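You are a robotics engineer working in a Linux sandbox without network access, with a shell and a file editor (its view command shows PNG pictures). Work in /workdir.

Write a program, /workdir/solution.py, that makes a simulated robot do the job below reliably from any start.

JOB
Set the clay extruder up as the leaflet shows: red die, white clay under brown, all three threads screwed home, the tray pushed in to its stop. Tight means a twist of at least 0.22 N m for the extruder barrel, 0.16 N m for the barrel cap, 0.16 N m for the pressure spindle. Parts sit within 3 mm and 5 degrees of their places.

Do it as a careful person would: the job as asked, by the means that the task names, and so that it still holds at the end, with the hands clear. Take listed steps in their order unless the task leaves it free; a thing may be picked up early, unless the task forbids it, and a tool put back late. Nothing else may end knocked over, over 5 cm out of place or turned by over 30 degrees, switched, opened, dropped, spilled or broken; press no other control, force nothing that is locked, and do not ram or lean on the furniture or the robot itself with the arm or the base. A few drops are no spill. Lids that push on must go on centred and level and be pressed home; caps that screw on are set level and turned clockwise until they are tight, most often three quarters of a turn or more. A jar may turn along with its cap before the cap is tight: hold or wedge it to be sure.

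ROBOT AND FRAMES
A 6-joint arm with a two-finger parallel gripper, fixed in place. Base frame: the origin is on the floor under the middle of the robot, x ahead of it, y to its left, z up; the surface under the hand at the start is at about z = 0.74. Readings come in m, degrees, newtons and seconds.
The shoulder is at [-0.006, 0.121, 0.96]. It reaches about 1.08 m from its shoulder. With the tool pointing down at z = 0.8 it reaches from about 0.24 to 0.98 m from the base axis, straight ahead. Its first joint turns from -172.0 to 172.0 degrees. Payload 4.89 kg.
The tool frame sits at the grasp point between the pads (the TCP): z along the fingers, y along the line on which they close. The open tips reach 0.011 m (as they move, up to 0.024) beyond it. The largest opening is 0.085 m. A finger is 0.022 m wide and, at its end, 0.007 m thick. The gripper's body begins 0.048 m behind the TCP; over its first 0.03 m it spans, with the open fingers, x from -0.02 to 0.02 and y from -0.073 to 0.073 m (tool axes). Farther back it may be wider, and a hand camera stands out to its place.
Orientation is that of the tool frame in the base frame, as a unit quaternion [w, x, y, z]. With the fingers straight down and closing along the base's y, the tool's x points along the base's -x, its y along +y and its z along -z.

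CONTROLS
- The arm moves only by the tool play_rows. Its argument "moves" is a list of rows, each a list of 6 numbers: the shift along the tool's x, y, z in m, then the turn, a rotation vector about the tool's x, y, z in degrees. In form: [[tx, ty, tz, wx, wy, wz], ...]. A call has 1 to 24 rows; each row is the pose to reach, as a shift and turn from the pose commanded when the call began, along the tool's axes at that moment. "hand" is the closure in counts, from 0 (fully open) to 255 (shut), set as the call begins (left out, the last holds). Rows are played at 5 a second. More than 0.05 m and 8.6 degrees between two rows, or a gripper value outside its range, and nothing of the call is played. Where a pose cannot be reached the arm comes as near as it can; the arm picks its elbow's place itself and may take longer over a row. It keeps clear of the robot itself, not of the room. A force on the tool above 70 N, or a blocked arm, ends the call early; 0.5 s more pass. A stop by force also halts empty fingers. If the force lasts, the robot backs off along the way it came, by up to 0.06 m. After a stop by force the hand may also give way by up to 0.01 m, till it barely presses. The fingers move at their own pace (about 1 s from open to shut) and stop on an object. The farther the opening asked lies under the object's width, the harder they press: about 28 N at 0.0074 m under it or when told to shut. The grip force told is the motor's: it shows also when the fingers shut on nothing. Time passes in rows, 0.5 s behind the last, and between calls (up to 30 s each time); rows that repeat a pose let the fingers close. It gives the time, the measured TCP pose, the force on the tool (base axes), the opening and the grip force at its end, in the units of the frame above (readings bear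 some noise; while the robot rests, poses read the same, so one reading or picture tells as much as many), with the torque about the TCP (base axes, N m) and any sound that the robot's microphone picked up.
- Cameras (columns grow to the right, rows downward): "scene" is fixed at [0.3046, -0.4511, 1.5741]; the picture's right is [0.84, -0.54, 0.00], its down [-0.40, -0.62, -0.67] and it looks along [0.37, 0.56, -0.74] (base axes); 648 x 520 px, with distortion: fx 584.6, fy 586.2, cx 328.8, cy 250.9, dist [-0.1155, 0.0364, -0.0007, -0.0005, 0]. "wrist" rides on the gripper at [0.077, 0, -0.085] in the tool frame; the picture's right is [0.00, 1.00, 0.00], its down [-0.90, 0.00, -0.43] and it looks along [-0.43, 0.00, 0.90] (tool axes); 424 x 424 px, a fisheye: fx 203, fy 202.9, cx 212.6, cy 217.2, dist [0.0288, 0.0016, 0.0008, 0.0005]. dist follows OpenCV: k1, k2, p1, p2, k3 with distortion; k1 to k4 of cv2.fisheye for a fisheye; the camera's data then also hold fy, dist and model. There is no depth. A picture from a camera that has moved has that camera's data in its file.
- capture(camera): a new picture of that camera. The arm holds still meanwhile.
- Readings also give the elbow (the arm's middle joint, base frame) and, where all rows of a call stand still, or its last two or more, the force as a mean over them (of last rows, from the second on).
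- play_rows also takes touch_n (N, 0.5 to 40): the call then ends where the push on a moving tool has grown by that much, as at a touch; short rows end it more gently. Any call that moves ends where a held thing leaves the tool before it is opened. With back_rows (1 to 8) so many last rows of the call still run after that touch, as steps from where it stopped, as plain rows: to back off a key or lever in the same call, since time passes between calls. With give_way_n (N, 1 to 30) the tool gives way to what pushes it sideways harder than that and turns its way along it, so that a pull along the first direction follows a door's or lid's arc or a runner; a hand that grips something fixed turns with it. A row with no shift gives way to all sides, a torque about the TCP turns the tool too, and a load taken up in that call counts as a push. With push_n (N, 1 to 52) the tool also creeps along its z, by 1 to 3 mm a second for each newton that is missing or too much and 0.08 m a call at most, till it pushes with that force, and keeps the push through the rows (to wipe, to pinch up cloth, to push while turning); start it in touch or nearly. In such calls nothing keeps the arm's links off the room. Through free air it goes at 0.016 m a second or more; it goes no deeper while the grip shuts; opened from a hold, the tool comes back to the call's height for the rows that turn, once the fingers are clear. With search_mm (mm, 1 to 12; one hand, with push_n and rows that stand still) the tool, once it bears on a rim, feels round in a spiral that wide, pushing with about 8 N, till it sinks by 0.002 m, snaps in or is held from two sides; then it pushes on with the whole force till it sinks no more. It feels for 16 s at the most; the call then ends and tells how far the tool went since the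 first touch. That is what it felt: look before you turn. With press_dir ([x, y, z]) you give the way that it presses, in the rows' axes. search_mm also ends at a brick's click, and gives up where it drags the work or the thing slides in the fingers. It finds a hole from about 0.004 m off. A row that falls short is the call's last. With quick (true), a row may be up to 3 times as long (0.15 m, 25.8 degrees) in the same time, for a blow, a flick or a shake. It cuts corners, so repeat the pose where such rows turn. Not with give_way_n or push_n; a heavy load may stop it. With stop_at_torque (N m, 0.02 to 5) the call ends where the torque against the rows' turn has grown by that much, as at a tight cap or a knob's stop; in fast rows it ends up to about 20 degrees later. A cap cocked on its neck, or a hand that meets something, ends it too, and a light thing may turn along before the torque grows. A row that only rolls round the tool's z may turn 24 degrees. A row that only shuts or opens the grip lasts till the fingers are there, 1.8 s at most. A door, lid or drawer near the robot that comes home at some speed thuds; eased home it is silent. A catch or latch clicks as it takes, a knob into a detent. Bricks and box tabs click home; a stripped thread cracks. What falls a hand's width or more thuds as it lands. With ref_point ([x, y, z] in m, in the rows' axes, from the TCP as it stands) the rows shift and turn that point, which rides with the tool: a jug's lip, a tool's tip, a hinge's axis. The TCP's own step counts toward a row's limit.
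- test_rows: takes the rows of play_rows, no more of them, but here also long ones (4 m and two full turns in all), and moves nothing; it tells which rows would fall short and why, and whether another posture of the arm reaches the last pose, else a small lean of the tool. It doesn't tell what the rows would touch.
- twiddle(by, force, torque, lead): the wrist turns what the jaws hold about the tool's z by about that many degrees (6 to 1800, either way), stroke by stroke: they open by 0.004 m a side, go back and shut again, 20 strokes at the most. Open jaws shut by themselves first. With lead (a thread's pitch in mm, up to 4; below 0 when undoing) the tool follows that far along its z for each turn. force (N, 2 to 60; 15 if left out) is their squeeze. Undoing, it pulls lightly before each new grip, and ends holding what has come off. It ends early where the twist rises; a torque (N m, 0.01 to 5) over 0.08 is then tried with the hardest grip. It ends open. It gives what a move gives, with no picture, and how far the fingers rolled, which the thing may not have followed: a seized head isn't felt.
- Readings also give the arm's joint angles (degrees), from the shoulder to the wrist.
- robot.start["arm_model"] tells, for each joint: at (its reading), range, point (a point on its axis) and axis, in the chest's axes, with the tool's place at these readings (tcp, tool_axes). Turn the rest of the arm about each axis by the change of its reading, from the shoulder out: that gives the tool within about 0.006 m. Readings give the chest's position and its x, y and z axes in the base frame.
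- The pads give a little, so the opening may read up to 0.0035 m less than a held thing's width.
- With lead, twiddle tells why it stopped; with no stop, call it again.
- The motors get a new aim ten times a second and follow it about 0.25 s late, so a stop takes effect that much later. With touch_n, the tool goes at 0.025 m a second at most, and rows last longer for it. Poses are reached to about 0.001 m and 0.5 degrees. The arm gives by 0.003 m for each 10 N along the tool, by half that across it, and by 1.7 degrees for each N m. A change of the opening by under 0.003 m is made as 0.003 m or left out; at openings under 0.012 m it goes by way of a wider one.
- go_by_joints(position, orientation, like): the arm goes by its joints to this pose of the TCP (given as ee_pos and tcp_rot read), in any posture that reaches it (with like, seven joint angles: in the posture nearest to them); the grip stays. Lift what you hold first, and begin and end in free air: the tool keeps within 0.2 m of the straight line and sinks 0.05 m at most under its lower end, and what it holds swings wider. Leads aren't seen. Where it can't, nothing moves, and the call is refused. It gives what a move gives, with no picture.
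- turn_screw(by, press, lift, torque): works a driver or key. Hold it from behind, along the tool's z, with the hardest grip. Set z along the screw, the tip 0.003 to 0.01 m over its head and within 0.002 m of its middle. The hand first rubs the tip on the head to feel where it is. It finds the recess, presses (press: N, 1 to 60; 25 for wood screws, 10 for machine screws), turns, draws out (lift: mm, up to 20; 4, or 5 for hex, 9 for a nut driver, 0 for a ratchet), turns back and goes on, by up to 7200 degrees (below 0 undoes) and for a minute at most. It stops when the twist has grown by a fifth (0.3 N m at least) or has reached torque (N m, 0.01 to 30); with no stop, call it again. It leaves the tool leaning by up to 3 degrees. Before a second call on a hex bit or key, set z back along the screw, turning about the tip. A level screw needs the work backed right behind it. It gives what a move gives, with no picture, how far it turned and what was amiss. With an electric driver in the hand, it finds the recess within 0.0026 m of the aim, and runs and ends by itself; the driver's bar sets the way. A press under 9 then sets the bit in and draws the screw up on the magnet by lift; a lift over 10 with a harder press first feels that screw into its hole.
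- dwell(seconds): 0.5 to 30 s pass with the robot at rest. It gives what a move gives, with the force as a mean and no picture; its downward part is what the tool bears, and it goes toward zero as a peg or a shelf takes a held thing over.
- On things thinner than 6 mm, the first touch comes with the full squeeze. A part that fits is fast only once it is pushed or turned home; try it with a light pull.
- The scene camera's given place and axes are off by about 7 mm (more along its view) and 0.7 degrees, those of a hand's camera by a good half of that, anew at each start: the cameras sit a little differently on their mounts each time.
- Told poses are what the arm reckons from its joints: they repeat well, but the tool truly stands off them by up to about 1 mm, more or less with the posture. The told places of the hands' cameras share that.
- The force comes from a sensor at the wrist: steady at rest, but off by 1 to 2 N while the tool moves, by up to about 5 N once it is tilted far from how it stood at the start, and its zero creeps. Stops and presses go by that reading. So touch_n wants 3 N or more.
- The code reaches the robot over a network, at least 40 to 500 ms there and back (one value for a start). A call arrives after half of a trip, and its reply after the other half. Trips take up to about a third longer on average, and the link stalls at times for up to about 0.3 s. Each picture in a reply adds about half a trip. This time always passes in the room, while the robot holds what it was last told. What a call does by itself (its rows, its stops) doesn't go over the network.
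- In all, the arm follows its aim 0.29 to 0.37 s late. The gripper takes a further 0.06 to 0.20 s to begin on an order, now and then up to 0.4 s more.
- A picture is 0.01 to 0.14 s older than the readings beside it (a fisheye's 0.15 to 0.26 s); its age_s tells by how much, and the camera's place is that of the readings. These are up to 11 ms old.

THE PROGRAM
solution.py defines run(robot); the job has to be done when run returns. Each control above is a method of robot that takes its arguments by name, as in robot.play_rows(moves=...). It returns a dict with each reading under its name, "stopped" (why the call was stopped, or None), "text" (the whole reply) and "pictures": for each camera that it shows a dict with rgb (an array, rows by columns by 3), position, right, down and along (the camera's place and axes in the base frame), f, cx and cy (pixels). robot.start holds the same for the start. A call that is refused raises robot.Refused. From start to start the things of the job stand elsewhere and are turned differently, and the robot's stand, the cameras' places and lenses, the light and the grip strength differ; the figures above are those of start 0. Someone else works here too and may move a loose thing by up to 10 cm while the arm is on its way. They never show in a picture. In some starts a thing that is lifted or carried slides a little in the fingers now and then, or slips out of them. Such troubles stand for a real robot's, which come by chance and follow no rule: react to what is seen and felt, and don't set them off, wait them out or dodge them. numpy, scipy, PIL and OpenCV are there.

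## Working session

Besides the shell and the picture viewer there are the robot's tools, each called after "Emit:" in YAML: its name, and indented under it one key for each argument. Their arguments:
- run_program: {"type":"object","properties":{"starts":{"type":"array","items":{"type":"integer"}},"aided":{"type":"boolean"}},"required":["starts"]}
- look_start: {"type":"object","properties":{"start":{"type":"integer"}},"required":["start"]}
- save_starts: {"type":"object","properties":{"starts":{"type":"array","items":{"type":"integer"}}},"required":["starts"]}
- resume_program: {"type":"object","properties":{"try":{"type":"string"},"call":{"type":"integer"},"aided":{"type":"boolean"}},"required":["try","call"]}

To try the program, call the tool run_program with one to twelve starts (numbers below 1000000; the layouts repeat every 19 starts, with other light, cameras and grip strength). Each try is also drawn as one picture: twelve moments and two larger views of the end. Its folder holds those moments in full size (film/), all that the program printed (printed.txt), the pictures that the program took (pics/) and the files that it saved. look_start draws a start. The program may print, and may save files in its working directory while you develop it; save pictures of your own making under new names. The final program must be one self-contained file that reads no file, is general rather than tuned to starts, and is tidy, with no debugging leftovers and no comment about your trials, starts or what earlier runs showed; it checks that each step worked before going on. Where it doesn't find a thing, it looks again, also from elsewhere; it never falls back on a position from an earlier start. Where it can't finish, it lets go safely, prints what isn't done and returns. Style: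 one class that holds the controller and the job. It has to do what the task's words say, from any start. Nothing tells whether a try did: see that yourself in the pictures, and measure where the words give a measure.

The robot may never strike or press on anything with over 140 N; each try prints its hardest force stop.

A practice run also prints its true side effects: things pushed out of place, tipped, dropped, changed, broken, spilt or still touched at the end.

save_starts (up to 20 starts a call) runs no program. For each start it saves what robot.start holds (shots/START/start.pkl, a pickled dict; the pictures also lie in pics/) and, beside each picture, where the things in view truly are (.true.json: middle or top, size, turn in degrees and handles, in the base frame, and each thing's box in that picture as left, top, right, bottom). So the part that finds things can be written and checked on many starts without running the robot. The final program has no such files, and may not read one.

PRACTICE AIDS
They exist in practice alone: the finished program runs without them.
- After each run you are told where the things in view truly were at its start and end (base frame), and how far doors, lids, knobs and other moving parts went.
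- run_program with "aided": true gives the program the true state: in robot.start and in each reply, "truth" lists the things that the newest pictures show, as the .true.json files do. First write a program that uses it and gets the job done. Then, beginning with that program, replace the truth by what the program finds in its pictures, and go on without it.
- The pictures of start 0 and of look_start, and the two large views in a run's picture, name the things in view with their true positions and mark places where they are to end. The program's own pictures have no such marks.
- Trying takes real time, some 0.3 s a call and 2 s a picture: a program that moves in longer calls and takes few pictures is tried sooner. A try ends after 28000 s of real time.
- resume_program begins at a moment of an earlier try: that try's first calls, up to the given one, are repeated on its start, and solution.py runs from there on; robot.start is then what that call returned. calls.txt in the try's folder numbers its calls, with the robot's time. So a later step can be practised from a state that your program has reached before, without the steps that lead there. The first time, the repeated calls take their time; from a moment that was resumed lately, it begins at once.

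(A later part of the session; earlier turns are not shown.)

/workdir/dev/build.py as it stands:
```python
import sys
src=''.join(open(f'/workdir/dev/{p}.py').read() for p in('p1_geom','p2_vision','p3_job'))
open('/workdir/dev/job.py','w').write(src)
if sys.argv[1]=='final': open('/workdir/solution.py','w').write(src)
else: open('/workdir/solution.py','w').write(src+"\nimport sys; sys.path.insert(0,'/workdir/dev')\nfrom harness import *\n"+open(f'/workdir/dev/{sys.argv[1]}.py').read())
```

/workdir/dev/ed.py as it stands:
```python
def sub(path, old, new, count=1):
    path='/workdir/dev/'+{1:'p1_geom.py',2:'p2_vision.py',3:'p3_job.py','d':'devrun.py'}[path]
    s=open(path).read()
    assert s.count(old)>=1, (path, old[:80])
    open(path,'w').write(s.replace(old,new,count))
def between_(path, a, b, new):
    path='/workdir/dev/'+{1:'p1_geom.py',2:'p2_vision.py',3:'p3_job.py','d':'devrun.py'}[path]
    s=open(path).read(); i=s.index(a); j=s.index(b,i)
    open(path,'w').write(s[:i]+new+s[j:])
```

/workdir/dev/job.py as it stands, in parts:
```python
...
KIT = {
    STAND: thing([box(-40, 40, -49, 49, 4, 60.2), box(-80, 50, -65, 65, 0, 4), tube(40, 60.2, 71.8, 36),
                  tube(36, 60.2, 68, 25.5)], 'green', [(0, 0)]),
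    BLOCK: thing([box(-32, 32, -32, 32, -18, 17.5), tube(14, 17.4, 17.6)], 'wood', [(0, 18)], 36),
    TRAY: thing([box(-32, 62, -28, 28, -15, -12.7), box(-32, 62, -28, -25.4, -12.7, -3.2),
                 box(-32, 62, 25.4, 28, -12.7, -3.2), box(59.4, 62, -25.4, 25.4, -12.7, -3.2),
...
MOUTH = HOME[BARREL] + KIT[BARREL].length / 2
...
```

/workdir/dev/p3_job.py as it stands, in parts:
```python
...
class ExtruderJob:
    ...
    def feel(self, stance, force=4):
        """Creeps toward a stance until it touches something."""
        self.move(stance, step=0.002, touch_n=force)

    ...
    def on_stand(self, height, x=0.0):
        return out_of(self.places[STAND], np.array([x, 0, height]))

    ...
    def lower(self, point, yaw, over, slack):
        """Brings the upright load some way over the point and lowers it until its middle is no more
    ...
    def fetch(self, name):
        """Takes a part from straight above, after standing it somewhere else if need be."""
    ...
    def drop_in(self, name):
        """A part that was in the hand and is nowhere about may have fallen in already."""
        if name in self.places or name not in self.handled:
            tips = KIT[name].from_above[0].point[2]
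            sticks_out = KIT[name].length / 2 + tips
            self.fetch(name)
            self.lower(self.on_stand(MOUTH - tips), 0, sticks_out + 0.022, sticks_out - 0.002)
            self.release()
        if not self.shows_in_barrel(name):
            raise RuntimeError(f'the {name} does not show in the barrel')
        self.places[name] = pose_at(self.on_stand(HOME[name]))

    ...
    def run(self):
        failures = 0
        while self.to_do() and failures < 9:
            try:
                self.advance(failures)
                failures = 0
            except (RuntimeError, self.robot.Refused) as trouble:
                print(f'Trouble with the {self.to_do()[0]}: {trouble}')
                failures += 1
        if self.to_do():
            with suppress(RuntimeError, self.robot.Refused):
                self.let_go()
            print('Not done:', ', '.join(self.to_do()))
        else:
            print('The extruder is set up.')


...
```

Emit:
run_program:
  starts: [120,121,122,123]
  aided: true

```text
start 120: the program ran to its end; ended at 1077 s after 340 calls; force stops 0; side effects: none; picture: runs/041_start120/film.png
truly, at the start (base frame, m): star die middle [0.732, 0.235, 0.762], turned -95.0 degrees; white clay roll middle [0.607, -0.148, 0.754], turned -105.0 degrees; brown clay roll middle [0.499, 0.055, 0.754], turned -125.0 degrees; brass piston middle [0.723, -0.014, 0.748], turned 45.0 degrees; catch tray middle [0.558, 0.313, 0.755], turned 115.0 degrees; extruder barrel middle [0.828, 0.396, 0.762], turned 156.0 degrees; barrel cap middle [0.8, 0.097, 0.75], turned 175.0 degrees; pressure spindle middle [0.583, 0.118, 0.766], turned 133.0 degrees; roof beam middle [0.632, 0.477, 0.759], turned 0.0 degrees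; roof beam middle [0.632, 0.515, 0.759], turned 0.0 degrees
truly, at the end (base frame, m): catch tray middle [0.654, 0.076, 0.76], turned -90.0 degrees; extruder barrel middle [0.665, 0.075, 0.853], turned 1.0 degrees; barrel cap middle [0.665, 0.075, 0.901], turned -66.0 degrees; pressure spindle middle [0.665, 0.075, 0.927], turned -119.0 degrees; square die middle [0.668, 0.241, 0.762], turned -95.0 degrees; die board middle [0.732, 0.235, 0.749], turned -95.0 degrees
Trouble with the barrel cap: the fingers did not close on the barrel cap
Trouble with the barrel cap: the barrel cap slipped out of the fingers
Trouble with the pressure spindle: the pressure spindle slipped out of the fingers
The extruder is set up.

start 121: the program ran to its end; ended at 781 s after 229 calls; force stops 0; side effects: none; picture: runs/041_start121/film.png
truly, at the start (base frame, m): star die middle [0.574, 0.119, 0.762], turned -95.0 degrees; white clay roll middle [0.419, -0.077, 0.754], turned -22.0 degrees; brown clay roll middle [0.77, -0.13, 0.754], turned -84.0 degrees; brass piston middle [0.655, -0.178, 0.748], turned -130.0 degrees; catch tray middle [0.755, 0.191, 0.755], turned -136.0 degrees; extruder barrel middle [0.746, -0.008, 0.762], turned 32.0 degrees; barrel cap middle [0.629, -0.294, 0.75], turned 96.0 degrees; pressure spindle middle [0.493, -0.031, 0.755], turned 28.0 degrees; square die middle [0.51, 0.125, 0.762], turned -95.0 degrees; die board middle [0.574, 0.119, 0.749], turned -95.0 degrees; coil die middle [0.637, 0.114, 0.762], turned -95.0 degrees
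truly, at the end (base frame, m): catch tray middle [0.604, -0.075, 0.76], turned -90.0 degrees; extruder barrel middle [0.615, -0.075, 0.853], turned -9.0 degrees; barrel cap middle [0.615, -0.075, 0.901], turned -123.0 degrees; pressure spindle middle [0.615, -0.075, 0.927], turned 173.0 degrees; square die middle [0.51, 0.125, 0.762], turned -95.0 degrees; die board middle [0.574, 0.119, 0.749], turned -95.0 degrees; coil die middle [0.637, 0.114, 0.762], turned -95.0 degrees
The extruder is set up.

start 122: the program ran to its end; ended at 769 s after 217 calls; force stops 0; side effects: none; picture: runs/041_start122/film.png
truly, at the start (base frame, m): star die middle [0.587, 0.213, 0.762], turned -111.0 degrees; white clay roll middle [0.644, -0.191, 0.754], turned -111.0 degrees; brown clay roll middle [0.637, -0.103, 0.754], turned -108.0 degrees; brass piston middle [0.524, -0.044, 0.748], turned 128.0 degrees; catch tray middle [0.781, -0.003, 0.755], turned 14.0 degrees; extruder barrel middle [0.756, 0.295, 0.762], turned -139.0 degrees; barrel cap middle [0.725, -0.289, 0.75], turned -113.0 degrees; pressure spindle middle [0.598, -0.269, 0.761], turned 60.0 degrees
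truly, at the end (base frame, m): catch tray middle [0.654, 0.025, 0.76], turned -90.0 degrees; extruder barrel middle [0.665, 0.025, 0.853], turned 161.0 degrees; barrel cap middle [0.665, 0.025, 0.901], turned 18.0 degrees; pressure spindle middle [0.665, 0.025, 0.927], turned 177.0 degrees; square die middle [0.528, 0.236, 0.762], turned -111.0 degrees; die board middle [0.587, 0.213, 0.749], turned -111.0 degrees; coil die middle [0.647, 0.191, 0.762], turned -111.0 degrees
The extruder is set up.

start 123: the program ran to its end; ended at 854 s after 241 calls; force stops 0; side effects: none; picture: runs/041_start123/film.png
truly, at the start (base frame, m): star die middle [0.795, 0.3, 0.762], turned -100.0 degrees; white clay roll middle [0.702, -0.194, 0.754], turned -82.0 degrees; brown clay roll middle [0.577, 0.144, 0.754], turned 8.0 degrees; brass piston middle [0.6, 0.0, 0.748], turned -84.0 degrees; catch tray middle [0.812, 0.454, 0.755], turned -87.0 degrees; extruder barrel middle [0.854, 0.133, 0.762], turned 92.0 degrees; barrel cap middle [0.625, -0.137, 0.75], turned 51.0 degrees; pressure spindle middle [0.723, -0.031, 0.761], turned 64.0 degrees
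truly, at the end (base frame, m): catch tray middle [0.704, 0.125, 0.76], turned -90.0 degrees; extruder barrel middle [0.715, 0.125, 0.853], turned -173.0 degrees; barrel cap middle [0.715, 0.125, 0.901], turned -170.0 degrees; pressure spindle middle [0.715, 0.125, 0.927], turned -177.0 degrees; square die middle [0.732, 0.311, 0.762], turned -100.0 degrees; die board middle [0.795, 0.3, 0.749], turned -100.0 degrees
The extruder is set up.
```

```bash
cd /workdir; python3 dev/sum.py runs/041_* | awk '!s[$0]++' | cut -c1-170; grep -h lowered runs/041_*/log.txt | sort | cut -c1-70; grep -h -B3 -A1 'heard' runs/041_*/log.txt | cut -c1-120,200-330; grep -h -A3 -E "touch_n': 6\} t" runs/041_start121/log.txt | grep -E 'play (2[0-9]|[5-9]|1[0-9]) ' | cut -c1-200 | head
```

```text
## runs/041_start120 takes 16 grips 16 rolled 814 818 920 900 61
  search touch: [-0.0018, -0.0009, -0.004] stopped in row 4: it sank and bears again, or is held from two sid
PRINT Trouble with the barrel cap: the fingers did not close on the barrel cap
228 play 5  t 579.3 [0.7882, 0.0228, 0.8139] j6 -54.0 F [0.5 ... stopped in row 5: the held thing left the tool; the commanded pose is now the measured one
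PRINT Trouble with the barrel cap: the barrel cap slipped out of the fingers
281 play 5  t 783.1 [0.4986, 0.2195, 0.8178] j6 -18.6 F [-0. ... stopped in row 5: the held thing left the tool; the commanded pose is now the measured one
PRINT Trouble with the pressure spindle: the pressure spindle slipped out of the fingers
  search touch: [-0.0006, -0.0014, -0.0278] stopped in row 4: it sank and bears again, or is held from two si
PRINT The extruder is set up.
## runs/041_start121 takes 11 grips 12 rolled 832 812 920 900 79
## runs/041_start122 takes 10 grips 11 rolled 895 57 818 920 900 80
## runs/041_start123 takes 11 grips 14 rolled 841 789 920 900 82
  find brown clay True [0.0, 0.41, 0.38] [-208.5   12.6   14.5] 0 0 err [12.   0.8  0.4] ang 0
  still 0.02
  search touch: [-0.0005, -0.0001, -0.0055] stopped in row 4: it sank and bears again, or is held from two si
  lowered barrel cap off [ 0.  -0.9  0.2]
  lowered barrel cap off [ 0.2  0.2 -0.1]
  lowered barrel cap off [ 0.5 -0.8  0.1]
  lowered barrel cap off [ 0.6 -0.3  0.3]
  lowered brass piston off [-0.1  0.3  1.1]
  lowered brass piston off [-0.3 -0.4  0. ]
  lowered brass piston off [-1.2 -1.1  1. ]
  lowered brass piston off [0.1 0.  4.1]
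  lowered brown clay off [ 0.1 -0.6  1. ]
  lowered brown clay off [ 0.3  0.5 -0.4]
  lowered brown clay off [-0.2 -0.1  1.4]
  lowered brown clay off [-0.3  0.6  0.7]
  lowered extruder barrel off [ 0.3 -0.7  0.1]
  lowered extruder barrel off [ 0.5 -0.3 -0.1]
  lowered extruder barrel off [ 0.6 -0.3  0.1]
  lowered extruder barrel off [-0.   0.3  0.3]
  lowered pressure spindle off [ 0.6 -0.2 -2.4]
  lowered pressure spindle off [ 0.8 -0.7 -1.9]
  lowered pressure spindle off [-0.1  0.6 -0.9]
  lowered pressure spindle off [-0.1 -0.  -0.3]
  lowered pressure spindle off [-0.1 -0.7 -1.6]
  lowered pressure spindle off [-0.4 -0.9  0.9]
  lowered pressure spindle off [0.2 0.  1.1]
  lowered pressure spindle off [0.2 0.2 1. ]
  lowered red die off [ 0.2 -0.3  2.2]
  lowered red die off [ 0.5 -0.2  3. ]
  lowered red die off [-0.   0.1  1.9]
  lowered red die off [0.1 0.3 1.7]
  lowered white clay off [-0.  -0.2  1.1]
  lowered white clay off [-0.2 -0.4 -0.3]
  lowered white clay off [-0.5  0.1  0.8]
  lowered white clay off [-0.5  0.4  0.4]
47 play 5  t 113.0 [0.4924, -0.0613, 0.82] j6 41.0 F [-0.8, -0.1, -1.3] [0.08, -0.02, -0.09] w 0.0451 22.1
62 play 5  t 144.0 [0.7464, 0.2005, 0.8117] j6 51.6 F [-0.2, 0.0, -1.1] [0.01, -0.02, -0.02] w 0.0561 22.1
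63 play 15  t 148.2 [0.4894, -0.0738, 0.7966] j6 -27.8 F [0.1, -0.4, 0.0] [0.07, 0.01, 0.02] w 0.0561 22.5
71 play 24 {'touch_n': 6} t 168.1 [0.524, -0.0736, 0.7877] j6 -28.0 F [-0.2, 0.1, 0.5] [0.01, 0.03, -0.01] w 0.0195 0.0
72 play 12 {'touch_n': 6} t 170.9 [0.5386, -0.0734, 0.7876] j6 -26.9 F [-0.9, 0.2, 0.4] [-0.01, 0.02, 0.01] w 0.0195 0.0 stopped in row 10: the force on the tool changed by as much as was asked; the c
82 play 5  t 186.8 [0.5728, 0.1205, 0.8332] j6 -16.7 F [0.0, -0.1, 0.2] [0.02, 0.0, 0.0] w 0.0332 21.5
83 play 8  t 189.4 [0.6144, -0.0737, 0.8579] j6 -21.5 F [-0.1, 0.5, 0.6] [-0.03, 0.0, 0.02] w 0.0332 21.6
100 play 5  t 224.7 [0.7498, -0.0035, 0.8212] j6 -44.0 F [-0.1, -0.3, -1.5] [0.05, -0.01, -0.03] w 0.0357 21.9
113 play 5  t 248.3 [0.7319, 0.06, 0.8183] j6 -45.3 F [0.1, -0.5, -2.1] [-0.03, -0.03, -0.04] w 0.0359 22.5
131 play 5  t 287.0 [0.7242, 0.046, 0.8813] j6 -7.5 F [0.2, 0.0, -1.1] [-0.02, 0.03, -0.03] w 0.0349 22.2
```

```bash
cd /workdir; grep -h -B4 -A4 'search_mm' runs/041_*/log.txt | cut -c1-140
```

```text
188 play 10  t 497.0 [0.6656, 0.0755, 0.9547] j6 -5.7 F [0.8, -0.4, -0.7] [0.06, 0.12, 0.01] w 0.0268 36.2
189 capture
  load brass piston 0.0 0.27 at [  0.4   0.1 193.4] err [-0.7 -0.5 -1. ] ang 0
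190 play 17 {'touch_n': 4} t 501.1 [0.6657, 0.0754, 0.9309] j6 -5.7 F [-1.0, -1.0, -0.3] [0.13, 0.04, 0.01] w 0.0268 36.9 stopped in row 14:
191 play 4 {'push_n': 8, 'search_mm': 5, 'press_dir': [-0.006001933978726234, 0.0019939780662412707, 0.9999800002199973]} t 508.6 [0.6638, 0
192 capture
  load brass piston 0.0 0.45 at [ -1.2  -1.1 165.5] err [-1.4 -0.7  0.1] ang 0
  lowered brass piston off [-1.2 -1.1  1. ]
193 play 2 {'hand': 127} t 510.9 [0.6638, 0.0743, 0.9268] j6 -6.5 F [0.8, -0.5, 0.5] [0.06, 0.11, 0.0] w 0.0425 0.0 mean force: [0.7, -0.57,
--
310 play 18  t 850.4 [0.8063, -0.0979, 0.8652] j6 -69.8 F [0.1, -0.8, 0.1] [0.04, 0.04, 0.06] w 0.0452 36.8
311 capture
  load pressure spindle -2.2 0.22 at [ 145.5 -169.2   89.7] err [-0.8 -1.   0.4] ang 1
312 play 24 {'touch_n': 4} t 854.4 [0.8064, -0.0981, 0.8461] j6 -69.8 F [0.7, -0.5, 1.3] [0.02, 0.07, 0.07] w 0.0452 36.9 stopped in row 13:
313 play 4 {'push_n': 8, 'search_mm': 5, 'press_dir': [0.5607774876704383, 0.0005802146794312745, 0.8279663475485928]} t 860.1 [0.8057, -0.0
314 capture
  load pressure spindle 0.0 0.17 at [ 144.7 -170.7   42.9] err [-1.6 -1.4  0.5] ang 1
  lowered pressure spindle off [-0.4 -0.9  0.9]
315 play 2 {'hand': 71} t 862.5 [0.8057, -0.0994, 0.8184] j6 -70.0 F [0.5, -0.2, 0.9] [-0.02, 0.09, 0.06] w 0.0612 0.0 mean force: [0.73, -0
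--
173 play 10  t 471.5 [0.7146, 0.1251, 0.9553] j6 -0.9 F [0.6, -0.6, -0.4] [0.08, 0.04, 0.02] w 0.0268 25.9
174 capture
  load brass piston 0.0 0.33 at [  0.2  -0.  193.3] err [-1.3  0.1  1.2] ang 0
175 play 17 {'touch_n': 4} t 475.8 [0.7149, 0.1248, 0.9324] j6 -0.9 F [-0.2, -0.5, 0.0] [0.08, 0.05, 0.02] w 0.0268 26.2 stopped in row 13: 
176 play 4 {'push_n': 8, 'search_mm': 5, 'press_dir': [-4.886657799866649e-19, -5.675575707834447e-19, 0.9999999999999988]} t 478.6 [0.7141,
177 capture
  load brass piston 0.0 0.43 at [ -0.3  -0.4 164.5] err [-0.8 -0.3  0.4] ang 1
  lowered brass piston off [-0.3 -0.4  0. ]
178 play 2 {'hand': 127} t 481.0 [0.7141, 0.1247, 0.9265] j6 -0.9 F [0.0, -0.6, 0.0] [0.09, -0.01, 0.03] w 0.0428 0.0 mean force: [0.09, -0.
```

```bash
cd /workdir; grep -B5 -A8 'off \[0.1 0.  4.1\]' runs/041_*/log.txt | cut -d/ -f2- | cut -c1-170; for n in 'brass piston' 'white clay' 'brown clay' 'red die'; do echo $n; grep -h "lowered $n" runs/0[12]*/log.txt | sed -E 's/.*\[(.*)\]/\1/' | awk '{print $3}' | sort -n | tr '\n' ' ' | cut -c1-700; echo; done
```

```text
041_start121/log.txt-180 play 5  t 448.4 [0.6548, -0.1763, 0.8193] j6 15.8 F [0.1, 0.2, -0.4] [-0.01, 0.03, 0.0] w 0.0269 22.0
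041_start121/log.txt-181 play 12  t 452.0 [0.6147, -0.0734, 0.9549] j6 -21.4 F [-0.2, -0.1, -0.1] [0.02, -0.02, -0.03] w 0.0269 22.0
041_start121/log.txt-182 capture
041_start121/log.txt-  load brass piston 0.0 0.28 at [ -0.2   0.2 193.6] err [-0.5  0.7 -1.4] ang 1
041_start121/log.txt-183 play 18 {'touch_n': 4} t 456.2 [0.6149, -0.0734, 0.9299] j6 -21.3 F [-0.8, -0.7, -0.9] [-0.04, 0.04, 0.01] w 0.0269 21.2 stopped in row 16: the f
041_start121/log.txt:  lowered brass piston off [0.1 0.  4.1]
041_start121/log.txt-184 play 2 {'hand': 126} t 457.8 [0.6152, -0.0733, 0.9302] j6 -21.3 F [0.1, 0.3, 0.4] [-0.05, 0.01, 0.0] w 0.0428 0.0 mean force: [-0.19, 0.11, 0.15]
041_start121/log.txt-185 play 3  t 459.2 [0.6144, -0.0732, 0.9905] j6 -21.3 F [-0.8, -0.1, 0.6] [0.04, -0.11, 0.0] w 0.0428 0.0
041_start121/log.txt-186 play 4  t 460.9 [0.6874, -0.0729, 0.952] j6 -18.7 F [-0.4, 0.0, 0.7] [-0.01, -0.06, 0.0] w 0.0428 0.1
041_start121/log.txt-187 capture
041_start121/log.txt-  inbarrel brass piston True 0.35 1.08
041_start121/log.txt-===== barrel cap
041_start121/log.txt-== state barrelcap after call 187
041_start121/log.txt--- take barrel cap
brass piston
-2.2 -1.8 -1.5 -0.6 -0.6 -0.6 -0.3 -0.3 -0. 0. 0.1 0.1 0.2 0.2 0.3 0.3 0.5 0.5 0.6 0.6 0.7 0.8 1.2 1.4 2.1 2.6 2.9 3. 4.5 4.5 4.6 4.6 4.8 

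white clay
-3. -2.4 -0.9 -0.8 -0.6 -0.5 -0.4 -0.4 -0.3 -0.3 -0.2 -0.2 -0.1 -0.1 0. 0.1 0.1 0.1 0.2 0.3 0.3 0.4 0.4 0.5 0.6 0.6 0.6 0.7 0.8 1. 1. 1. 

brown clay
-2.6 -1.3 -1.2 -0.8 -0.7 -0.6 -0.3 -0.3 -0.1 -0.1 -0. -0. 0. 0.1 0.2 0.2 0.2 0.2 0.2 0.3 0.3 0.3 0.3 0.3 0.4 0.4 0.4 0.4 0.8 1. 1. 1.4 1.5 

red die
-0.1 1. 1.2 1.3 1.4 1.4 1.4 1.4 1.5 1.5 1.5 1.7 1.7 1.7 1.8 1.8 1.8 1.8 2. 2. 2. 2.1 2.1 2.1 2.2 2.2 2.2 2.3 2.3 2.3 2.4 2.4 2.4 2.5 2.5 2.5 2.5 2.9 2.9 
```

```bash
cd /workdir/dev; python3 - <<'E'
from ed import *
sub(3,"""            sticks_out = KIT[name].length / 2 + tips
            self.fetch(name)
            self.lower(self.on_stand(MOUTH - tips), 0, sticks_out + 0.022, sticks_out - 0.002)
""","""            self.fetch(name)
            self.lower(self.on_stand(MOUTH - tips), 0, KIT[name].length / 2 + tips + 0.022, 0.0035)
""")
sub(3,"except (RuntimeError, self.robot.Refused) as trouble","except (RuntimeError, ValueError, self.robot.Refused) as trouble")
E
cd ..; python3 dev/build.py e5
```

```text
(no output)
```

Emit:
run_program:
  starts: [124,125,126,127,128,129,130,131,132,133,134,135]
  aided: true

```text
start 124: the program ran to its end; ended at 898 s after 281 calls; force stops 0; side effects: none; picture: runs/042_start124/film.png
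truly, at the start (base frame, m): star die middle [0.809, 0.201, 0.762], turned -88.0 degrees; white clay roll middle [0.788, 0.126, 0.754], turned 71.0 degrees; brown clay roll middle [0.818, -0.081, 0.754], turned -169.0 degrees; brass piston middle [0.931, -0.036, 0.748], turned -18.0 degrees; catch tray middle [0.589, 0.318, 0.755], turned 134.0 degrees; extruder barrel middle [0.912, 0.328, 0.762], turned 42.0 degrees; barrel cap middle [0.581, -0.089, 0.75], turned -5.0 degrees; pressure spindle middle [0.879, 0.062, 0.761], turned 147.0 degrees; screw block middle [0.91, -0.145, 0.758], turned -90.0 degrees
truly, at the end (base frame, m): catch tray middle [0.754, 0.026, 0.76], turned -90.0 degrees; extruder barrel middle [0.765, 0.025, 0.853], turned -122.0 degrees; barrel cap middle [0.765, 0.025, 0.901], turned 127.0 degrees; pressure spindle middle [0.765, 0.025, 0.927], turned 119.0 degrees; square die middle [0.745, 0.199, 0.762], turned -88.0 degrees; die board middle [0.809, 0.201, 0.749], turned -88.0 degrees
Trouble with the pressure spindle: the pressure spindle slipped out of the fingers
The extruder is set up.

start 125: the program ran to its end; ended at 753 s after 227 calls; force stops 0; side effects: none; picture: runs/042_start125/film.png
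truly, at the start (base frame, m): star die middle [0.757, 0.166, 0.762], turned -87.0 degrees; white clay roll middle [0.863, 0.064, 0.754], turned -171.0 degrees; brown clay roll middle [0.849, -0.279, 0.754], turned 93.0 degrees; brass piston middle [0.863, 0.244, 0.748], turned 91.0 degrees; catch tray middle [0.592, 0.164, 0.755], turned 158.0 degrees; extruder barrel middle [0.636, 0.294, 0.762], turned -108.0 degrees; barrel cap middle [0.647, -0.287, 0.75], turned -41.0 degrees; pressure spindle middle [0.745, -0.136, 0.761], turned 4.0 degrees
truly, at the end (base frame, m): catch tray middle [0.704, 0.025, 0.76], turned -90.0 degrees; extruder barrel middle [0.715, 0.025, 0.853], turned 143.0 degrees; barrel cap middle [0.715, 0.025, 0.901], turned 100.0 degrees; pressure spindle middle [0.715, 0.025, 0.927], turned 113.0 degrees; square die middle [0.693, 0.163, 0.762], turned -87.0 degrees; die board middle [0.757, 0.166, 0.749], turned -87.0 degrees; coil die middle [0.821, 0.17, 0.762], turned -87.0 degrees
The extruder is set up.

start 126: the program ran to its end; ended at 781 s after 219 calls; force stops 0; side effects: none; picture: runs/042_start126/film.png
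truly, at the start (base frame, m): star die middle [0.763, 0.152, 0.762], turned -118.0 degrees; white clay roll middle [0.516, -0.038, 0.754], turned -140.0 degrees; brown clay roll middle [0.677, -0.11, 0.754], turned 89.0 degrees; brass piston middle [0.872, 0.012, 0.748], turned 175.0 degrees; catch tray middle [0.546, 0.343, 0.755], turned 105.0 degrees; extruder barrel middle [0.802, 0.328, 0.762], turned -138.0 degrees; barrel cap middle [0.765, -0.117, 0.75], turned -2.0 degrees; pressure spindle middle [0.76, -0.295, 0.761], turned 25.0 degrees
truly, at the end (base frame, m): catch tray middle [0.704, 0.026, 0.76], turned -90.0 degrees; extruder barrel middle [0.715, 0.025, 0.853], turned 25.0 degrees; barrel cap middle [0.715, 0.025, 0.901], turned 130.0 degrees; pressure spindle middle [0.715, 0.025, 0.927], turned -180.0 degrees; square die middle [0.707, 0.182, 0.762], turned -118.0 degrees; die board middle [0.763, 0.152, 0.749], turned -118.0 degrees; coil die middle [0.82, 0.122, 0.762], turned -118.0 degrees
The extruder is set up.

start 127: the program ran to its end; ended at 773 s after 213 calls; force stops 0; side effects: none; picture: runs/042_start127/film.png
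truly, at the start (base frame, m): star die middle [0.693, 0.204, 0.762], turned -118.0 degrees; white clay roll middle [0.635, -0.145, 0.754], turned -99.0 degrees; brown clay roll middle [0.527, -0.05, 0.754], turned -121.0 degrees; brass piston middle [0.848, 0.107, 0.748], turned -110.0 degrees; catch tray middle [0.864, 0.389, 0.755], turned -14.0 degrees; extruder barrel middle [0.705, 0.347, 0.762], turned -146.0 degrees; barrel cap middle [0.814, 0.017, 0.75], turned 119.0 degrees; pressure spindle middle [0.592, -0.024, 0.761], turned -14.0 degrees
truly, at the end (base frame, m): catch tray middle [0.654, 0.075, 0.76], turned -90.0 degrees; extruder barrel middle [0.665, 0.075, 0.853], turned 165.0 degrees; barrel cap middle [0.665, 0.075, 0.901], turned -119.0 degrees; pressure spindle middle [0.665, 0.075, 0.927], turned 121.0 degrees; square die middle [0.636, 0.234, 0.762], turned -118.0 degrees; die board middle [0.693, 0.204, 0.749], turned -118.0 degrees; coil die middle [0.75, 0.174, 0.762], turned -118.0 degrees
The extruder is set up.

start 128: the program ran to its end; ended at 766 s after 219 calls; force stops 0; side effects: none; picture: runs/042_start128/film.png
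truly, at the start (base frame, m): star die middle [0.568, 0.054, 0.762], turned -76.0 degrees; white clay roll middle [0.591, -0.25, 0.754], turned -12.0 degrees; brown clay roll middle [0.413, -0.142, 0.754], turned -66.0 degrees; brass piston middle [0.588, -0.201, 0.748], turned 81.0 degrees; catch tray middle [0.435, 0.158, 0.755], turned -94.0 degrees; extruder barrel middle [0.662, 0.17, 0.762], turned -171.0 degrees; barrel cap middle [0.68, -0.069, 0.75], turned 102.0 degrees; pressure spindle middle [0.484, -0.355, 0.761], turned 56.0 degrees; roof beam middle [0.532, 0.327, 0.759], turned 0.0 degrees; roof beam middle [0.532, 0.365, 0.759], turned 0.0 degrees; ribbed drying board middle [0.532, 0.365, 0.747], turned -90.0 degrees; roof beam middle [0.532, 0.403, 0.759], turned 0.0 degrees; square die middle [0.506, 0.038, 0.762], turned -76.0 degrees; die board middle [0.568, 0.054, 0.749], turned -76.0 degrees; coil die middle [0.63, 0.07, 0.762], turned -76.0 degrees; flat roof middle [0.655, 0.365, 0.75], turned -90.0 degrees
truly, at the end (base frame, m): catch tray middle [0.554, -0.075, 0.76], turned -90.0 degrees; extruder barrel middle [0.565, -0.075, 0.853], turned 95.0 degrees; barrel cap middle [0.565, -0.075, 0.901], turned -120.0 degrees; pressure spindle middle [0.565, -0.075, 0.927], turned -133.0 degrees; square die middle [0.506, 0.038, 0.762], turned -76.0 degrees; die board middle [0.568, 0.054, 0.749], turned -76.0 degrees; coil die middle [0.63, 0.07, 0.762], turned -76.0 degrees
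The extruder is set up.

start 129: the program ran to its end; ended at 1252 s after 447 calls; force stops 0; side effects: none; picture: runs/042_start129/film.png
truly, at the start (base frame, m): star die middle [0.676, 0.249, 0.762], turned -86.0 degrees; white clay roll middle [0.558, -0.03, 0.754], turned -41.0 degrees; brown clay roll middle [0.707, 0.071, 0.754], turned 98.0 degrees; brass piston middle [0.546, -0.093, 0.748], turned -69.0 degrees; catch tray middle [0.63, 0.391, 0.755], turned 63.0 degrees; extruder barrel middle [0.76, 0.403, 0.762], turned 1.0 degrees; barrel cap middle [0.578, -0.176, 0.75], turned 105.0 degrees; pressure spindle middle [0.553, 0.177, 0.761], turned -48.0 degrees; screw block middle [0.76, -0.095, 0.758], turned -90.0 degrees
truly, at the end (base frame, m): catch tray middle [0.604, 0.075, 0.76], turned -90.0 degrees; extruder barrel middle [0.615, 0.075, 0.853], turned -8.0 degrees; barrel cap middle [0.615, 0.075, 0.901], turned -111.0 degrees; pressure spindle middle [0.77, -0.195, 0.774], turned 7.0 degrees; screw block middle [0.76, -0.095, 0.758], turned -90.0 degrees; extruder leaflet middle [0.922, 0.061, 0.873], turned -95.0 degrees
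Trouble with the catch tray: the catch tray slipped out of the fingers
Trouble with the pressure spindle: the pressure spindle slipped out of the fingers
Trouble with the pressure spindle: the pressure spindle is not in sight
Trouble with the pressure spindle: the pressure spindle is not in sight
Trouble with the pressure spindle: the pressure spindle is not in sight
Trouble with the pressure spindle: the pressure spindle is not in sight
Trouble with the pressure spindle: the pressure spindle is not in sight
Trouble with the pressure spindle: the pressure spindle is not in sight
Trouble with the pressure spindle: the pressure spindle is not in sight
Trouble with the pressure spindle: the pressure spindle is not in sight
Not done: pressure spindle, last check

start 130: the program ran to its end; ended at 812 s after 245 calls; force stops 0; side effects: none; picture: runs/042_start130/film.png
truly, at the start (base frame, m): star die middle [0.71, 0.14, 0.762], turned -90.0 degrees; white clay roll middle [0.651, -0.156, 0.754], turned -64.0 degrees; brown clay roll middle [0.601, -0.154, 0.754], turned 6.0 degrees; brass piston middle [0.538, 0.063, 0.748], turned 6.0 degrees; catch tray middle [0.777, 0.034, 0.755], turned 134.0 degrees; extruder barrel middle [0.652, 0.228, 0.762], turned 89.0 degrees; barrel cap middle [0.809, -0.354, 0.75], turned -134.0 degrees; pressure spindle middle [0.631, 0.058, 0.757], turned 149.0 degrees; square die middle [0.646, 0.14, 0.762], turned -90.0 degrees; die board middle [0.71, 0.14, 0.749], turned -90.0 degrees; roof beam middle [0.632, 0.377, 0.759], turned 0.0 degrees; roof beam middle [0.632, 0.415, 0.759], turned 0.0 degrees; coil die middle [0.774, 0.14, 0.762], turned -90.0 degrees; ribbed drying board middle [0.632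, 0.415, 0.747], turned -90.0 degrees; roof beam middle [0.632, 0.453, 0.759], turned 0.0 degrees
truly, at the end (base frame, m): catch tray middle [0.654, -0.024, 0.76], turned -90.0 degrees; extruder barrel middle [0.665, -0.025, 0.853], turned 144.0 degrees; barrel cap middle [0.665, -0.025, 0.901], turned 13.0 degrees; pressure spindle middle [0.665, -0.025, 0.927], turned -80.0 degrees; square die middle [0.646, 0.14, 0.762], turned -90.0 degrees; die board middle [0.71, 0.14, 0.749], turned -90.0 degrees; coil die middle [0.774, 0.14, 0.762], turned -90.0 degrees
Trouble with the red die: the red die slipped out of the fingers
The extruder is set up.

start 131: the program ran to its end; ended at 744 s after 217 calls; force stops 0; side effects: none; picture: runs/042_start131/film.png
truly, at the start (base frame, m): star die middle [0.674, 0.14, 0.762], turned -88.0 degrees; white clay roll middle [0.757, -0.264, 0.754], turned -163.0 degrees; brown clay roll middle [0.536, 0.15, 0.754], turned -47.0 degrees; brass piston middle [0.64, -0.189, 0.748], turned 128.0 degrees; catch tray middle [0.639, 0.229, 0.755], turned -87.0 degrees; extruder barrel middle [0.76, -0.007, 0.762], turned -97.0 degrees; barrel cap middle [0.37, -0.109, 0.75], turned 42.0 degrees; pressure spindle middle [0.642, -0.279, 0.761], turned 39.0 degrees; roof beam middle [0.582, 0.377, 0.759], turned 0.0 degrees; roof beam middle [0.582, 0.415, 0.759], turned 0.0 degrees; roof beam middle [0.582, 0.453, 0.759], turned 0.0 degrees; ribbed drying board middle [0.582, 0.415, 0.747], turned -90.0 degrees; square die middle [0.61, 0.138, 0.762], turned -88.0 degrees
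truly, at the end (base frame, m): catch tray middle [0.604, -0.025, 0.76], turned -90.0 degrees; extruder barrel middle [0.615, -0.025, 0.853], turned 163.0 degrees; barrel cap middle [0.615, -0.025, 0.901], turned 163.0 degrees; pressure spindle middle [0.615, -0.025, 0.927], turned 168.0 degrees; square die middle [0.61, 0.138, 0.762], turned -88.0 degrees; die board middle [0.674, 0.14, 0.749], turned -88.0 degrees
The extruder is set up.

start 132: the program ran to its end; ended at 834 s after 225 calls; force stops 0; side effects: none; picture: runs/042_start132/film.png
truly, at the start (base frame, m): star die middle [0.729, 0.105, 0.762], turned -74.0 degrees; white clay roll middle [0.866, 0.056, 0.754], turned -87.0 degrees; brown clay roll middle [0.677, -0.359, 0.754], turned 64.0 degrees; brass piston middle [0.612, -0.125, 0.748], turned -156.0 degrees; catch tray middle [0.663, 0.273, 0.755], turned 70.0 degrees; extruder barrel middle [0.852, 0.261, 0.762], turned 18.0 degrees; barrel cap middle [0.768, -0.332, 0.75], turned 17.0 degrees; pressure spindle middle [0.752, -0.178, 0.761], turned 77.0 degrees; square die middle [0.667, 0.087, 0.762], turned -74.0 degrees
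truly, at the end (base frame, m): catch tray middle [0.704, -0.025, 0.76], turned -90.0 degrees; extruder barrel middle [0.715, -0.025, 0.853], turned -25.0 degrees; barrel cap middle [0.715, -0.025, 0.901], turned 156.0 degrees; pressure spindle middle [0.715, -0.025, 0.927], turned 166.0 degrees; square die middle [0.667, 0.087, 0.762], turned -74.0 degrees; die board middle [0.729, 0.105, 0.749], turned -74.0 degrees; coil die middle [0.79, 0.123, 0.762], turned -74.0 degrees
The extruder is set up.

start 133: the program ran to its end; ended at 819 s after 244 calls; force stops 0; side effects: none; picture: runs/042_start133/film.png
truly, at the start (base frame, m): star die middle [0.632, 0.142, 0.762], turned -84.0 degrees; white clay roll middle [0.775, 0.05, 0.754], turned 10.0 degrees; brown clay roll middle [0.818, 0.125, 0.754], turned 77.0 degrees; brass piston middle [0.844, -0.252, 0.748], turned 148.0 degrees; catch tray middle [0.637, 0.318, 0.755], turned -160.0 degrees; extruder barrel middle [0.849, 0.313, 0.762], turned -156.0 degrees; barrel cap middle [0.613, -0.156, 0.75], turned 177.0 degrees; pressure spindle middle [0.694, -0.11, 0.761], turned 1.0 degrees; square die middle [0.568, 0.135, 0.762], turned -84.0 degrees; die board middle [0.632, 0.142, 0.749], turned -84.0 degrees; coil die middle [0.695, 0.149, 0.762], turned -84.0 degrees
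truly, at the end (base frame, m): catch tray middle [0.654, 0.025, 0.76], turned -90.0 degrees; extruder barrel middle [0.665, 0.025, 0.853], turned 17.0 degrees; barrel cap middle [0.665, 0.025, 0.901], turned -52.0 degrees; pressure spindle middle [0.665, 0.025, 0.927], turned 124.0 degrees; square die middle [0.568, 0.135, 0.762], turned -84.0 degrees; die board middle [0.632, 0.142, 0.749], turned -84.0 degrees; coil die middle [0.695, 0.149, 0.762], turned -84.0 degrees
Trouble with the extruder barrel: the extruder barrel slipped out of the fingers
The extruder is set up.

start 134: the program ran to its end; ended at 825 s after 217 calls; force stops 0; side effects: none; picture: runs/042_start134/film.png
truly, at the start (base frame, m): star die middle [0.649, 0.202, 0.762], turned -98.0 degrees; white clay roll middle [0.687, 0.082, 0.754], turned 163.0 degrees; brown clay roll middle [0.392, -0.023, 0.754], turned -178.0 degrees; brass piston middle [0.501, -0.217, 0.748], turned -30.0 degrees; catch tray middle [0.417, 0.263, 0.755], turned 152.0 degrees; extruder barrel middle [0.747, 0.322, 0.762], turned 153.0 degrees; barrel cap middle [0.6, -0.11, 0.75], turned -7.0 degrees; pressure spindle middle [0.655, 0.068, 0.755], turned -126.0 degrees; square die middle [0.586, 0.21, 0.762], turned -98.0 degrees; die board middle [0.649, 0.202, 0.749], turned -98.0 degrees; coil die middle [0.713, 0.193, 0.762], turned -98.0 degrees; extruder leaflet middle [0.878, 0.036, 0.873], turned -92.0 degrees
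truly, at the end (base frame, m): catch tray middle [0.554, 0.025, 0.76], turned -90.0 degrees; extruder barrel middle [0.565, 0.025, 0.853], turned 8.0 degrees; barrel cap middle [0.565, 0.025, 0.901], turned 125.0 degrees; pressure spindle middle [0.565, 0.025, 0.927], turned 2.0 degrees; square die middle [0.586, 0.211, 0.762], turned -98.0 degrees; die board middle [0.649, 0.202, 0.749], turned -98.0 degrees
The extruder is set up.

start 135: the program ran to its end; ended at 823 s after 248 calls; force stops 0; side effects: none; picture: runs/042_start135/film.png
truly, at the start (base frame, m): star die middle [0.787, 0.106, 0.762], turned -88.0 degrees; white clay roll middle [0.796, -0.109, 0.754], turned -137.0 degrees; brown clay roll middle [0.517, -0.091, 0.754], turned -82.0 degrees; brass piston middle [0.815, 0.029, 0.748], turned 39.0 degrees; catch tray middle [0.599, 0.167, 0.755], turned -74.0 degrees; extruder barrel middle [0.946, 0.236, 0.762], turned 94.0 degrees; barrel cap middle [0.881, -0.005, 0.75], turned 9.0 degrees; pressure spindle middle [0.561, 0.019, 0.761], turned 166.0 degrees; square die middle [0.723, 0.104, 0.762], turned -88.0 degrees; roof beam middle [0.682, 0.377, 0.759], turned 0.0 degrees; die board middle [0.787, 0.106, 0.749], turned -88.0 degrees; roof beam middle [0.682, 0.415, 0.759], turned 0.0 degrees; coil die middle [0.851, 0.109, 0.762], turned -88.0 degrees; ribbed drying board middle [0.682, 0.415, 0.747], turned -90.0 degrees; roof beam middle [0.682, 0.453, 0.759], turned 0.0 degrees
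truly, at the end (base frame, m): catch tray middle [0.704, -0.025, 0.76], turned -90.0 degrees; extruder barrel middle [0.715, -0.025, 0.853], turned 23.0 degrees; barrel cap middle [0.715, -0.025, 0.901], turned 122.0 degrees; pressure spindle middle [0.715, -0.025, 0.927], turned -63.0 degrees; square die middle [0.723, 0.104, 0.762], turned -88.0 degrees; die board middle [0.787, 0.106, 0.749], turned -88.0 degrees
Trouble with the brass piston: the fingers did not close on the brass piston
The extruder is set up.
```

```bash
cd /workdir
d=runs/042_start129; grep -n -A400 '===== pressure spindle' $d/log.txt | grep -v -E ' capture|^[0-9]+-[0-9]+ play [0-9]+  t' | cut -c1-170 | head -40; n=$(grep -m1 -B1 'spindle slipped' $d/log.txt | head -1 | cut -d' ' -f1); echo $n; grep -B6 'spindle slipped' $d/log.txt | cut -c1-140; ls $d/pics | grep -v pkl | tail -3; cat dev/data.py | head -40
```

```text
305:===== pressure spindle
306-== state pressurespi after call 208
307--- take pressure spindle
312-  find screw block True [0.86] [ 144.9 -170.    18. ] -180 0 err [-0.1  0.8 -0.6] ang 0
313-  grip pressure spindle [ 0.   0.  25.7] width 0.043 firm 1 yaw 42.2 tilt -38 gap 0.011 upright 1 ready 0 cost 13.4
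314-213 play 2 {'hand': 60} t 627.5 [0.7568, -0.0946, 0.8231] j6 -18.8 F [1.0, -0.2, -0.2] [0.05, 0.15, 0.0] w 0.0657 0.1 mean force: [0.83, 0.09, 0.12]
319-  find pressure spindle True [0.5, 0.0, 0.0, 0.0, 0.0, 0.5, 0.31] [-61.7 101.5  21. ] 43 90 err [ 0.1  0.2 -0.6] ang 179
320-  still 0.49
322-219 play 3 {'touch_n': 6} t 643.3 [0.5757, 0.1986, 0.7679] j6 -22.8 F [0.4, 1.5, 0.3] [-0.21, 0.0, 0.09] w 0.0657 0.0
323-220 play 2 {'hand': 171} t 645.1 [0.5758, 0.1986, 0.768] j6 -22.8 F [0.2, 1.2, 0.6] [-0.19, -0.02, 0.09] w 0.0453 21.9 mean force: [0.44, 1.39, 0.53]
325--- set down pressure spindle True
328-  load pressure spindle 0.0 0.28 at [ 145.2 -170.3   92.6] err [ 0.2 -0.4  0.9] ang 0
329-224 play 24 {'touch_n': 4} t 657.8 [0.7546, -0.0991, 0.8174] j6 -74.8 F [0.8, -1.7, 1.0] [0.1, 0.24, 0.17] w 0.0453 22.4
330-225 play 5 {'touch_n': 4} t 659.5 [0.7547, -0.0992, 0.8141] j6 -74.8 F [0.3, -2.4, 1.4] [0.17, 0.15, 0.16] w 0.0453 21.5 stopped in row 4: the force on the tool chang
331-  lowered pressure spindle off [0.2 0.3 1.5]
332-226 play 2 {'hand': 71} t 661.1 [0.7547, -0.0992, 0.8141] j6 -74.8 F [0.4, -2.0, 1.0] [0.16, 0.17, 0.16] w 0.0612 0.1 mean force: [0.33, -2.25, 1.12]
334--- take pressure spindle
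335-  grip pressure spindle [ 0.  0. 15.] width 0.043 firm 1 yaw 14.9 tilt 0 gap 0.011 upright 1 ready 1 cost 0.22
336-228 play 2 {'hand': 60} t 663.7 [0.7215, -0.1332, 0.851] j6 -82.1 F [0.2, -1.1, 1.5] [0.06, 0.2, 0.06] w 0.0651 0.0 mean force: [0.12, -1.15, 1.35]
341-  find pressure spindle True [0.93] [ 145.4 -169.2   40.1] 45 0 err [ 0.4  0.6 -2.5] ang 0
342-  still 0.95
344-234 play 3 {'touch_n': 6} t 673.1 [0.7607, -0.0939, 0.8157] j6 -33.2 F [0.5, -0.3, 0.2] [0.04, 0.09, 0.01] w 0.0651 0.1
345-235 play 2 {'hand': 171} t 674.8 [0.7607, -0.0939, 0.816] j6 -33.2 F [0.6, -0.3, 0.9] [0.05, 0.09, 0.0] w 0.0429 22.0 mean force: [0.7, -0.3, 0.74]
348-PRINT Trouble with the pressure spindle: the pressure spindle slipped out of the fingers
349-238 play 2 {'hand': 122} t 680.5 [0.7617, -0.0804, 0.9584] j6 -36.8 F [0.5, -1.0, 0.4] [0.15, 0.06, -0.01] w 0.0444 0.0 mean force: [0.46, -0.81, -0.02]
351-240 play 2 {'hand': 0} t 683.6 [0.762, -0.0802, 1.0082] j6 -36.8 F [0.9, -0.7, 0.4] [0.09, 0.14, -0.01] w 0.0852 0.1 mean force: [0.73, -0.51, 0.4]
364--- survey 0.0 stand [0.6149 0.0758 0.7394] 0.03 mount [ 0.0027 -0.0012 -0.0007 -0.1671  0.1285  0.0847] support 0.95
365-  find screw block True [0.81] [ 144.8 -170.4   18. ] -180 0 err [-0.2  0.5 -0.6] ang 0
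366-  find pressure spindle False [0.0, 0.0, 0.0, 0.0, 0.22, 0.18]
371-  find pressure spindle False [0.0, 0.0, 0.0, 0.0, 0.19, 0.14]
372:===== pressure spindle
373-== state pressurespi after call 256
374--- take pressure spindle
375-PRINT Trouble with the pressure spindle: the pressure spindle is not in sight
376-257 play 2 {'hand': 0} t 727.3 [0.766, -0.2083, 0.8261] j6 -26.9 F [1.4, -0.1, 0.5] [0.04, 0.19, -0.01] w 0.0852 0.0 mean force: [1.04, -0.27, 0.26]
378-259 play 2 {'hand': 0} t 730.0 [0.766, -0.2084, 0.8758] j6 -26.9 F [0.8, -0.4, 0.2] [0.07, 0.12, -0.02] w 0.0852 0.1 mean force: [0.83, -0.15, 0.09]
391--- survey 0.06 stand [0.6149 0.0758 0.7394] 0.03 mount [ 0.0027 -0.0012 -0.0007 -0.1671  0.1285  0.0847] support 0.16
392-  find screw block True [0.81] [ 145.1 -170.2   18. ] -180 0 err [ 0.   0.6 -0.6] ang 0
393-  find pressure spindle False [0.0, 0.0, 0.0, 0.0, 0.18, 0.18]
398-  find pressure spindle False [0.0, 0.0, 0.0, 0.0, 0.22, 0.18]
237
  still 0.95
233 play 2  t 670.3 [0.7605, -0.0939, 0.8612] j6 -33.2 F [0.7, 0.5, 0.3] [-0.05, 0.1, 0.01] w 0.0651 0.1
234 play 3 {'touch_n': 6} t 673.1 [0.7607, -0.0939, 0.8157] j6 -33.2 F [0.5, -0.3, 0.2] [0.04, 0.09, 0.01] w 0.0651 0.1
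235 play 2 {'hand': 171} t 674.8 [0.7607, -0.0939, 0.816] j6 -33.2 F [0.6, -0.3, 0.9] [0.05, 0.09, 0.0] w 0.0429 22.0 mean force: [0.7, -0.3
236 play 5  t 676.6 [0.7605, -0.0941, 0.866] j6 -33.2 F [0.8, -0.7, -0.6] [0.1, 0.12, -0.02] w 0.0429 21.7
237 play 20  t 678.9 [0.7615, -0.0805, 0.9581] j6 -36.8 F [0.9, -0.6, -0.4] [0.08, 0.12, 0.0] w 0.0285 0.1 stopped in row 4: the held thing 
PRINT Trouble with the pressure spindle: the pressure spindle slipped out of the fingers
489_wrist.png
491_wrist.json
491_wrist.png
import pickle,sys,glob,time; sys.path.insert(0,'/workdir/dev')
from job import *
np.set_printoptions(precision=3,suppress=True,linewidth=200)
exec(open('/workdir/dev/explib.py').read())
def load(run,mount=np.zeros(6),only=None):
    V=[];T={}
    for f in sorted(glob.glob(f'/workdir/runs/{run}/pics/*.pkl')):
        if only and int(f[-7:-4]) not in only: continue
        d=pickle.load(open(f,'rb')); p=dict(d['pic'],rgb=cv2.imdecode(d['png'],1)); r=d['read']
        tool=pose_at(r['ee_pos']); tool[:3,:3]=Rotation.from_quat(np.roll(r['tcp_rot'],-1)).as_matrix()
        v=make_view(p,tool,r['grip_width'],mount); v.raw=p['rgb']; v.n=int(f[-7:-4]); V.append(v)
        for t in d['truth'] or []: T[t['name']]=t
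    return V,T
def calib(V,c):
    def place(x):
        for v in V: v.pose=v.told@nudge(x[4:])
        return pose_at(c+x[:3],x[3])
    return fit(V[1:9],KIT[STAND].solids,place,[.01,.01,.002,5]+[.004]*3+[.4]*3,spans=(8,6,5,4,3,3,2,2,1.5,1.5),gap=0.0025)
def calibrated(s):
    import os
    V,T=load(f'016_start{s}'); f=f'/workdir/tmp/cal{s}.pkl'
    if not os.path.exists(f):
        c=np.array(open(f'/workdir/runs/016_start{s}/log.txt').read().split('guess [')[1].split(']')[0].split(),float)
        o=calib(V,c); o.c=c; pickle.dump(o,open(f,'wb'))
    o=pickle.load(open(f,'rb'))
    for v in V: v.pose=v.told@nudge(o.x[4:])
    return V,T,o
def crop(v,name,pose,half=45,k=3,label='',draw=True):
    c=np.round(project(v,pose[:3,3])).astype(int)
    im=cv2.copyMakeBorder(v.raw,200,200,200,200,cv2.BORDER_CONSTANT); c=np.clip(c,-100,520)
    im=cv2.resize(im[c[1]-half+200:c[1]+half+200,c[0]-half+200:c[0]+half+200],None,fx=k,fy=k,interpolation=cv2.INTER_CUBIC)
    if draw:
        for p in edge_marks(v,KIT[name].solids,pose,0.002).pixels:
            q=np.round((p-c+half+.5)*k-.5).astype(int)
            if (q>=0).all() and (q<im.shape[0]).all(): im[q[1],q[0]]=(0,255,255)
    cv2.putText(im,label,(2,12),0,.4,(255,255,0),1); return im
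def sheet(ims,cols=6,path='/workdir/tmp/a.png'):
    ims=list(ims)
    while len(ims)%cols: ims.append(np.zeros_like(ims[0]))
    cv2.imwrite(path,np.vstack([np.hstack(ims[i:i+cols]) for i in range(0,len(ims),cols)])[...,::-1])
```

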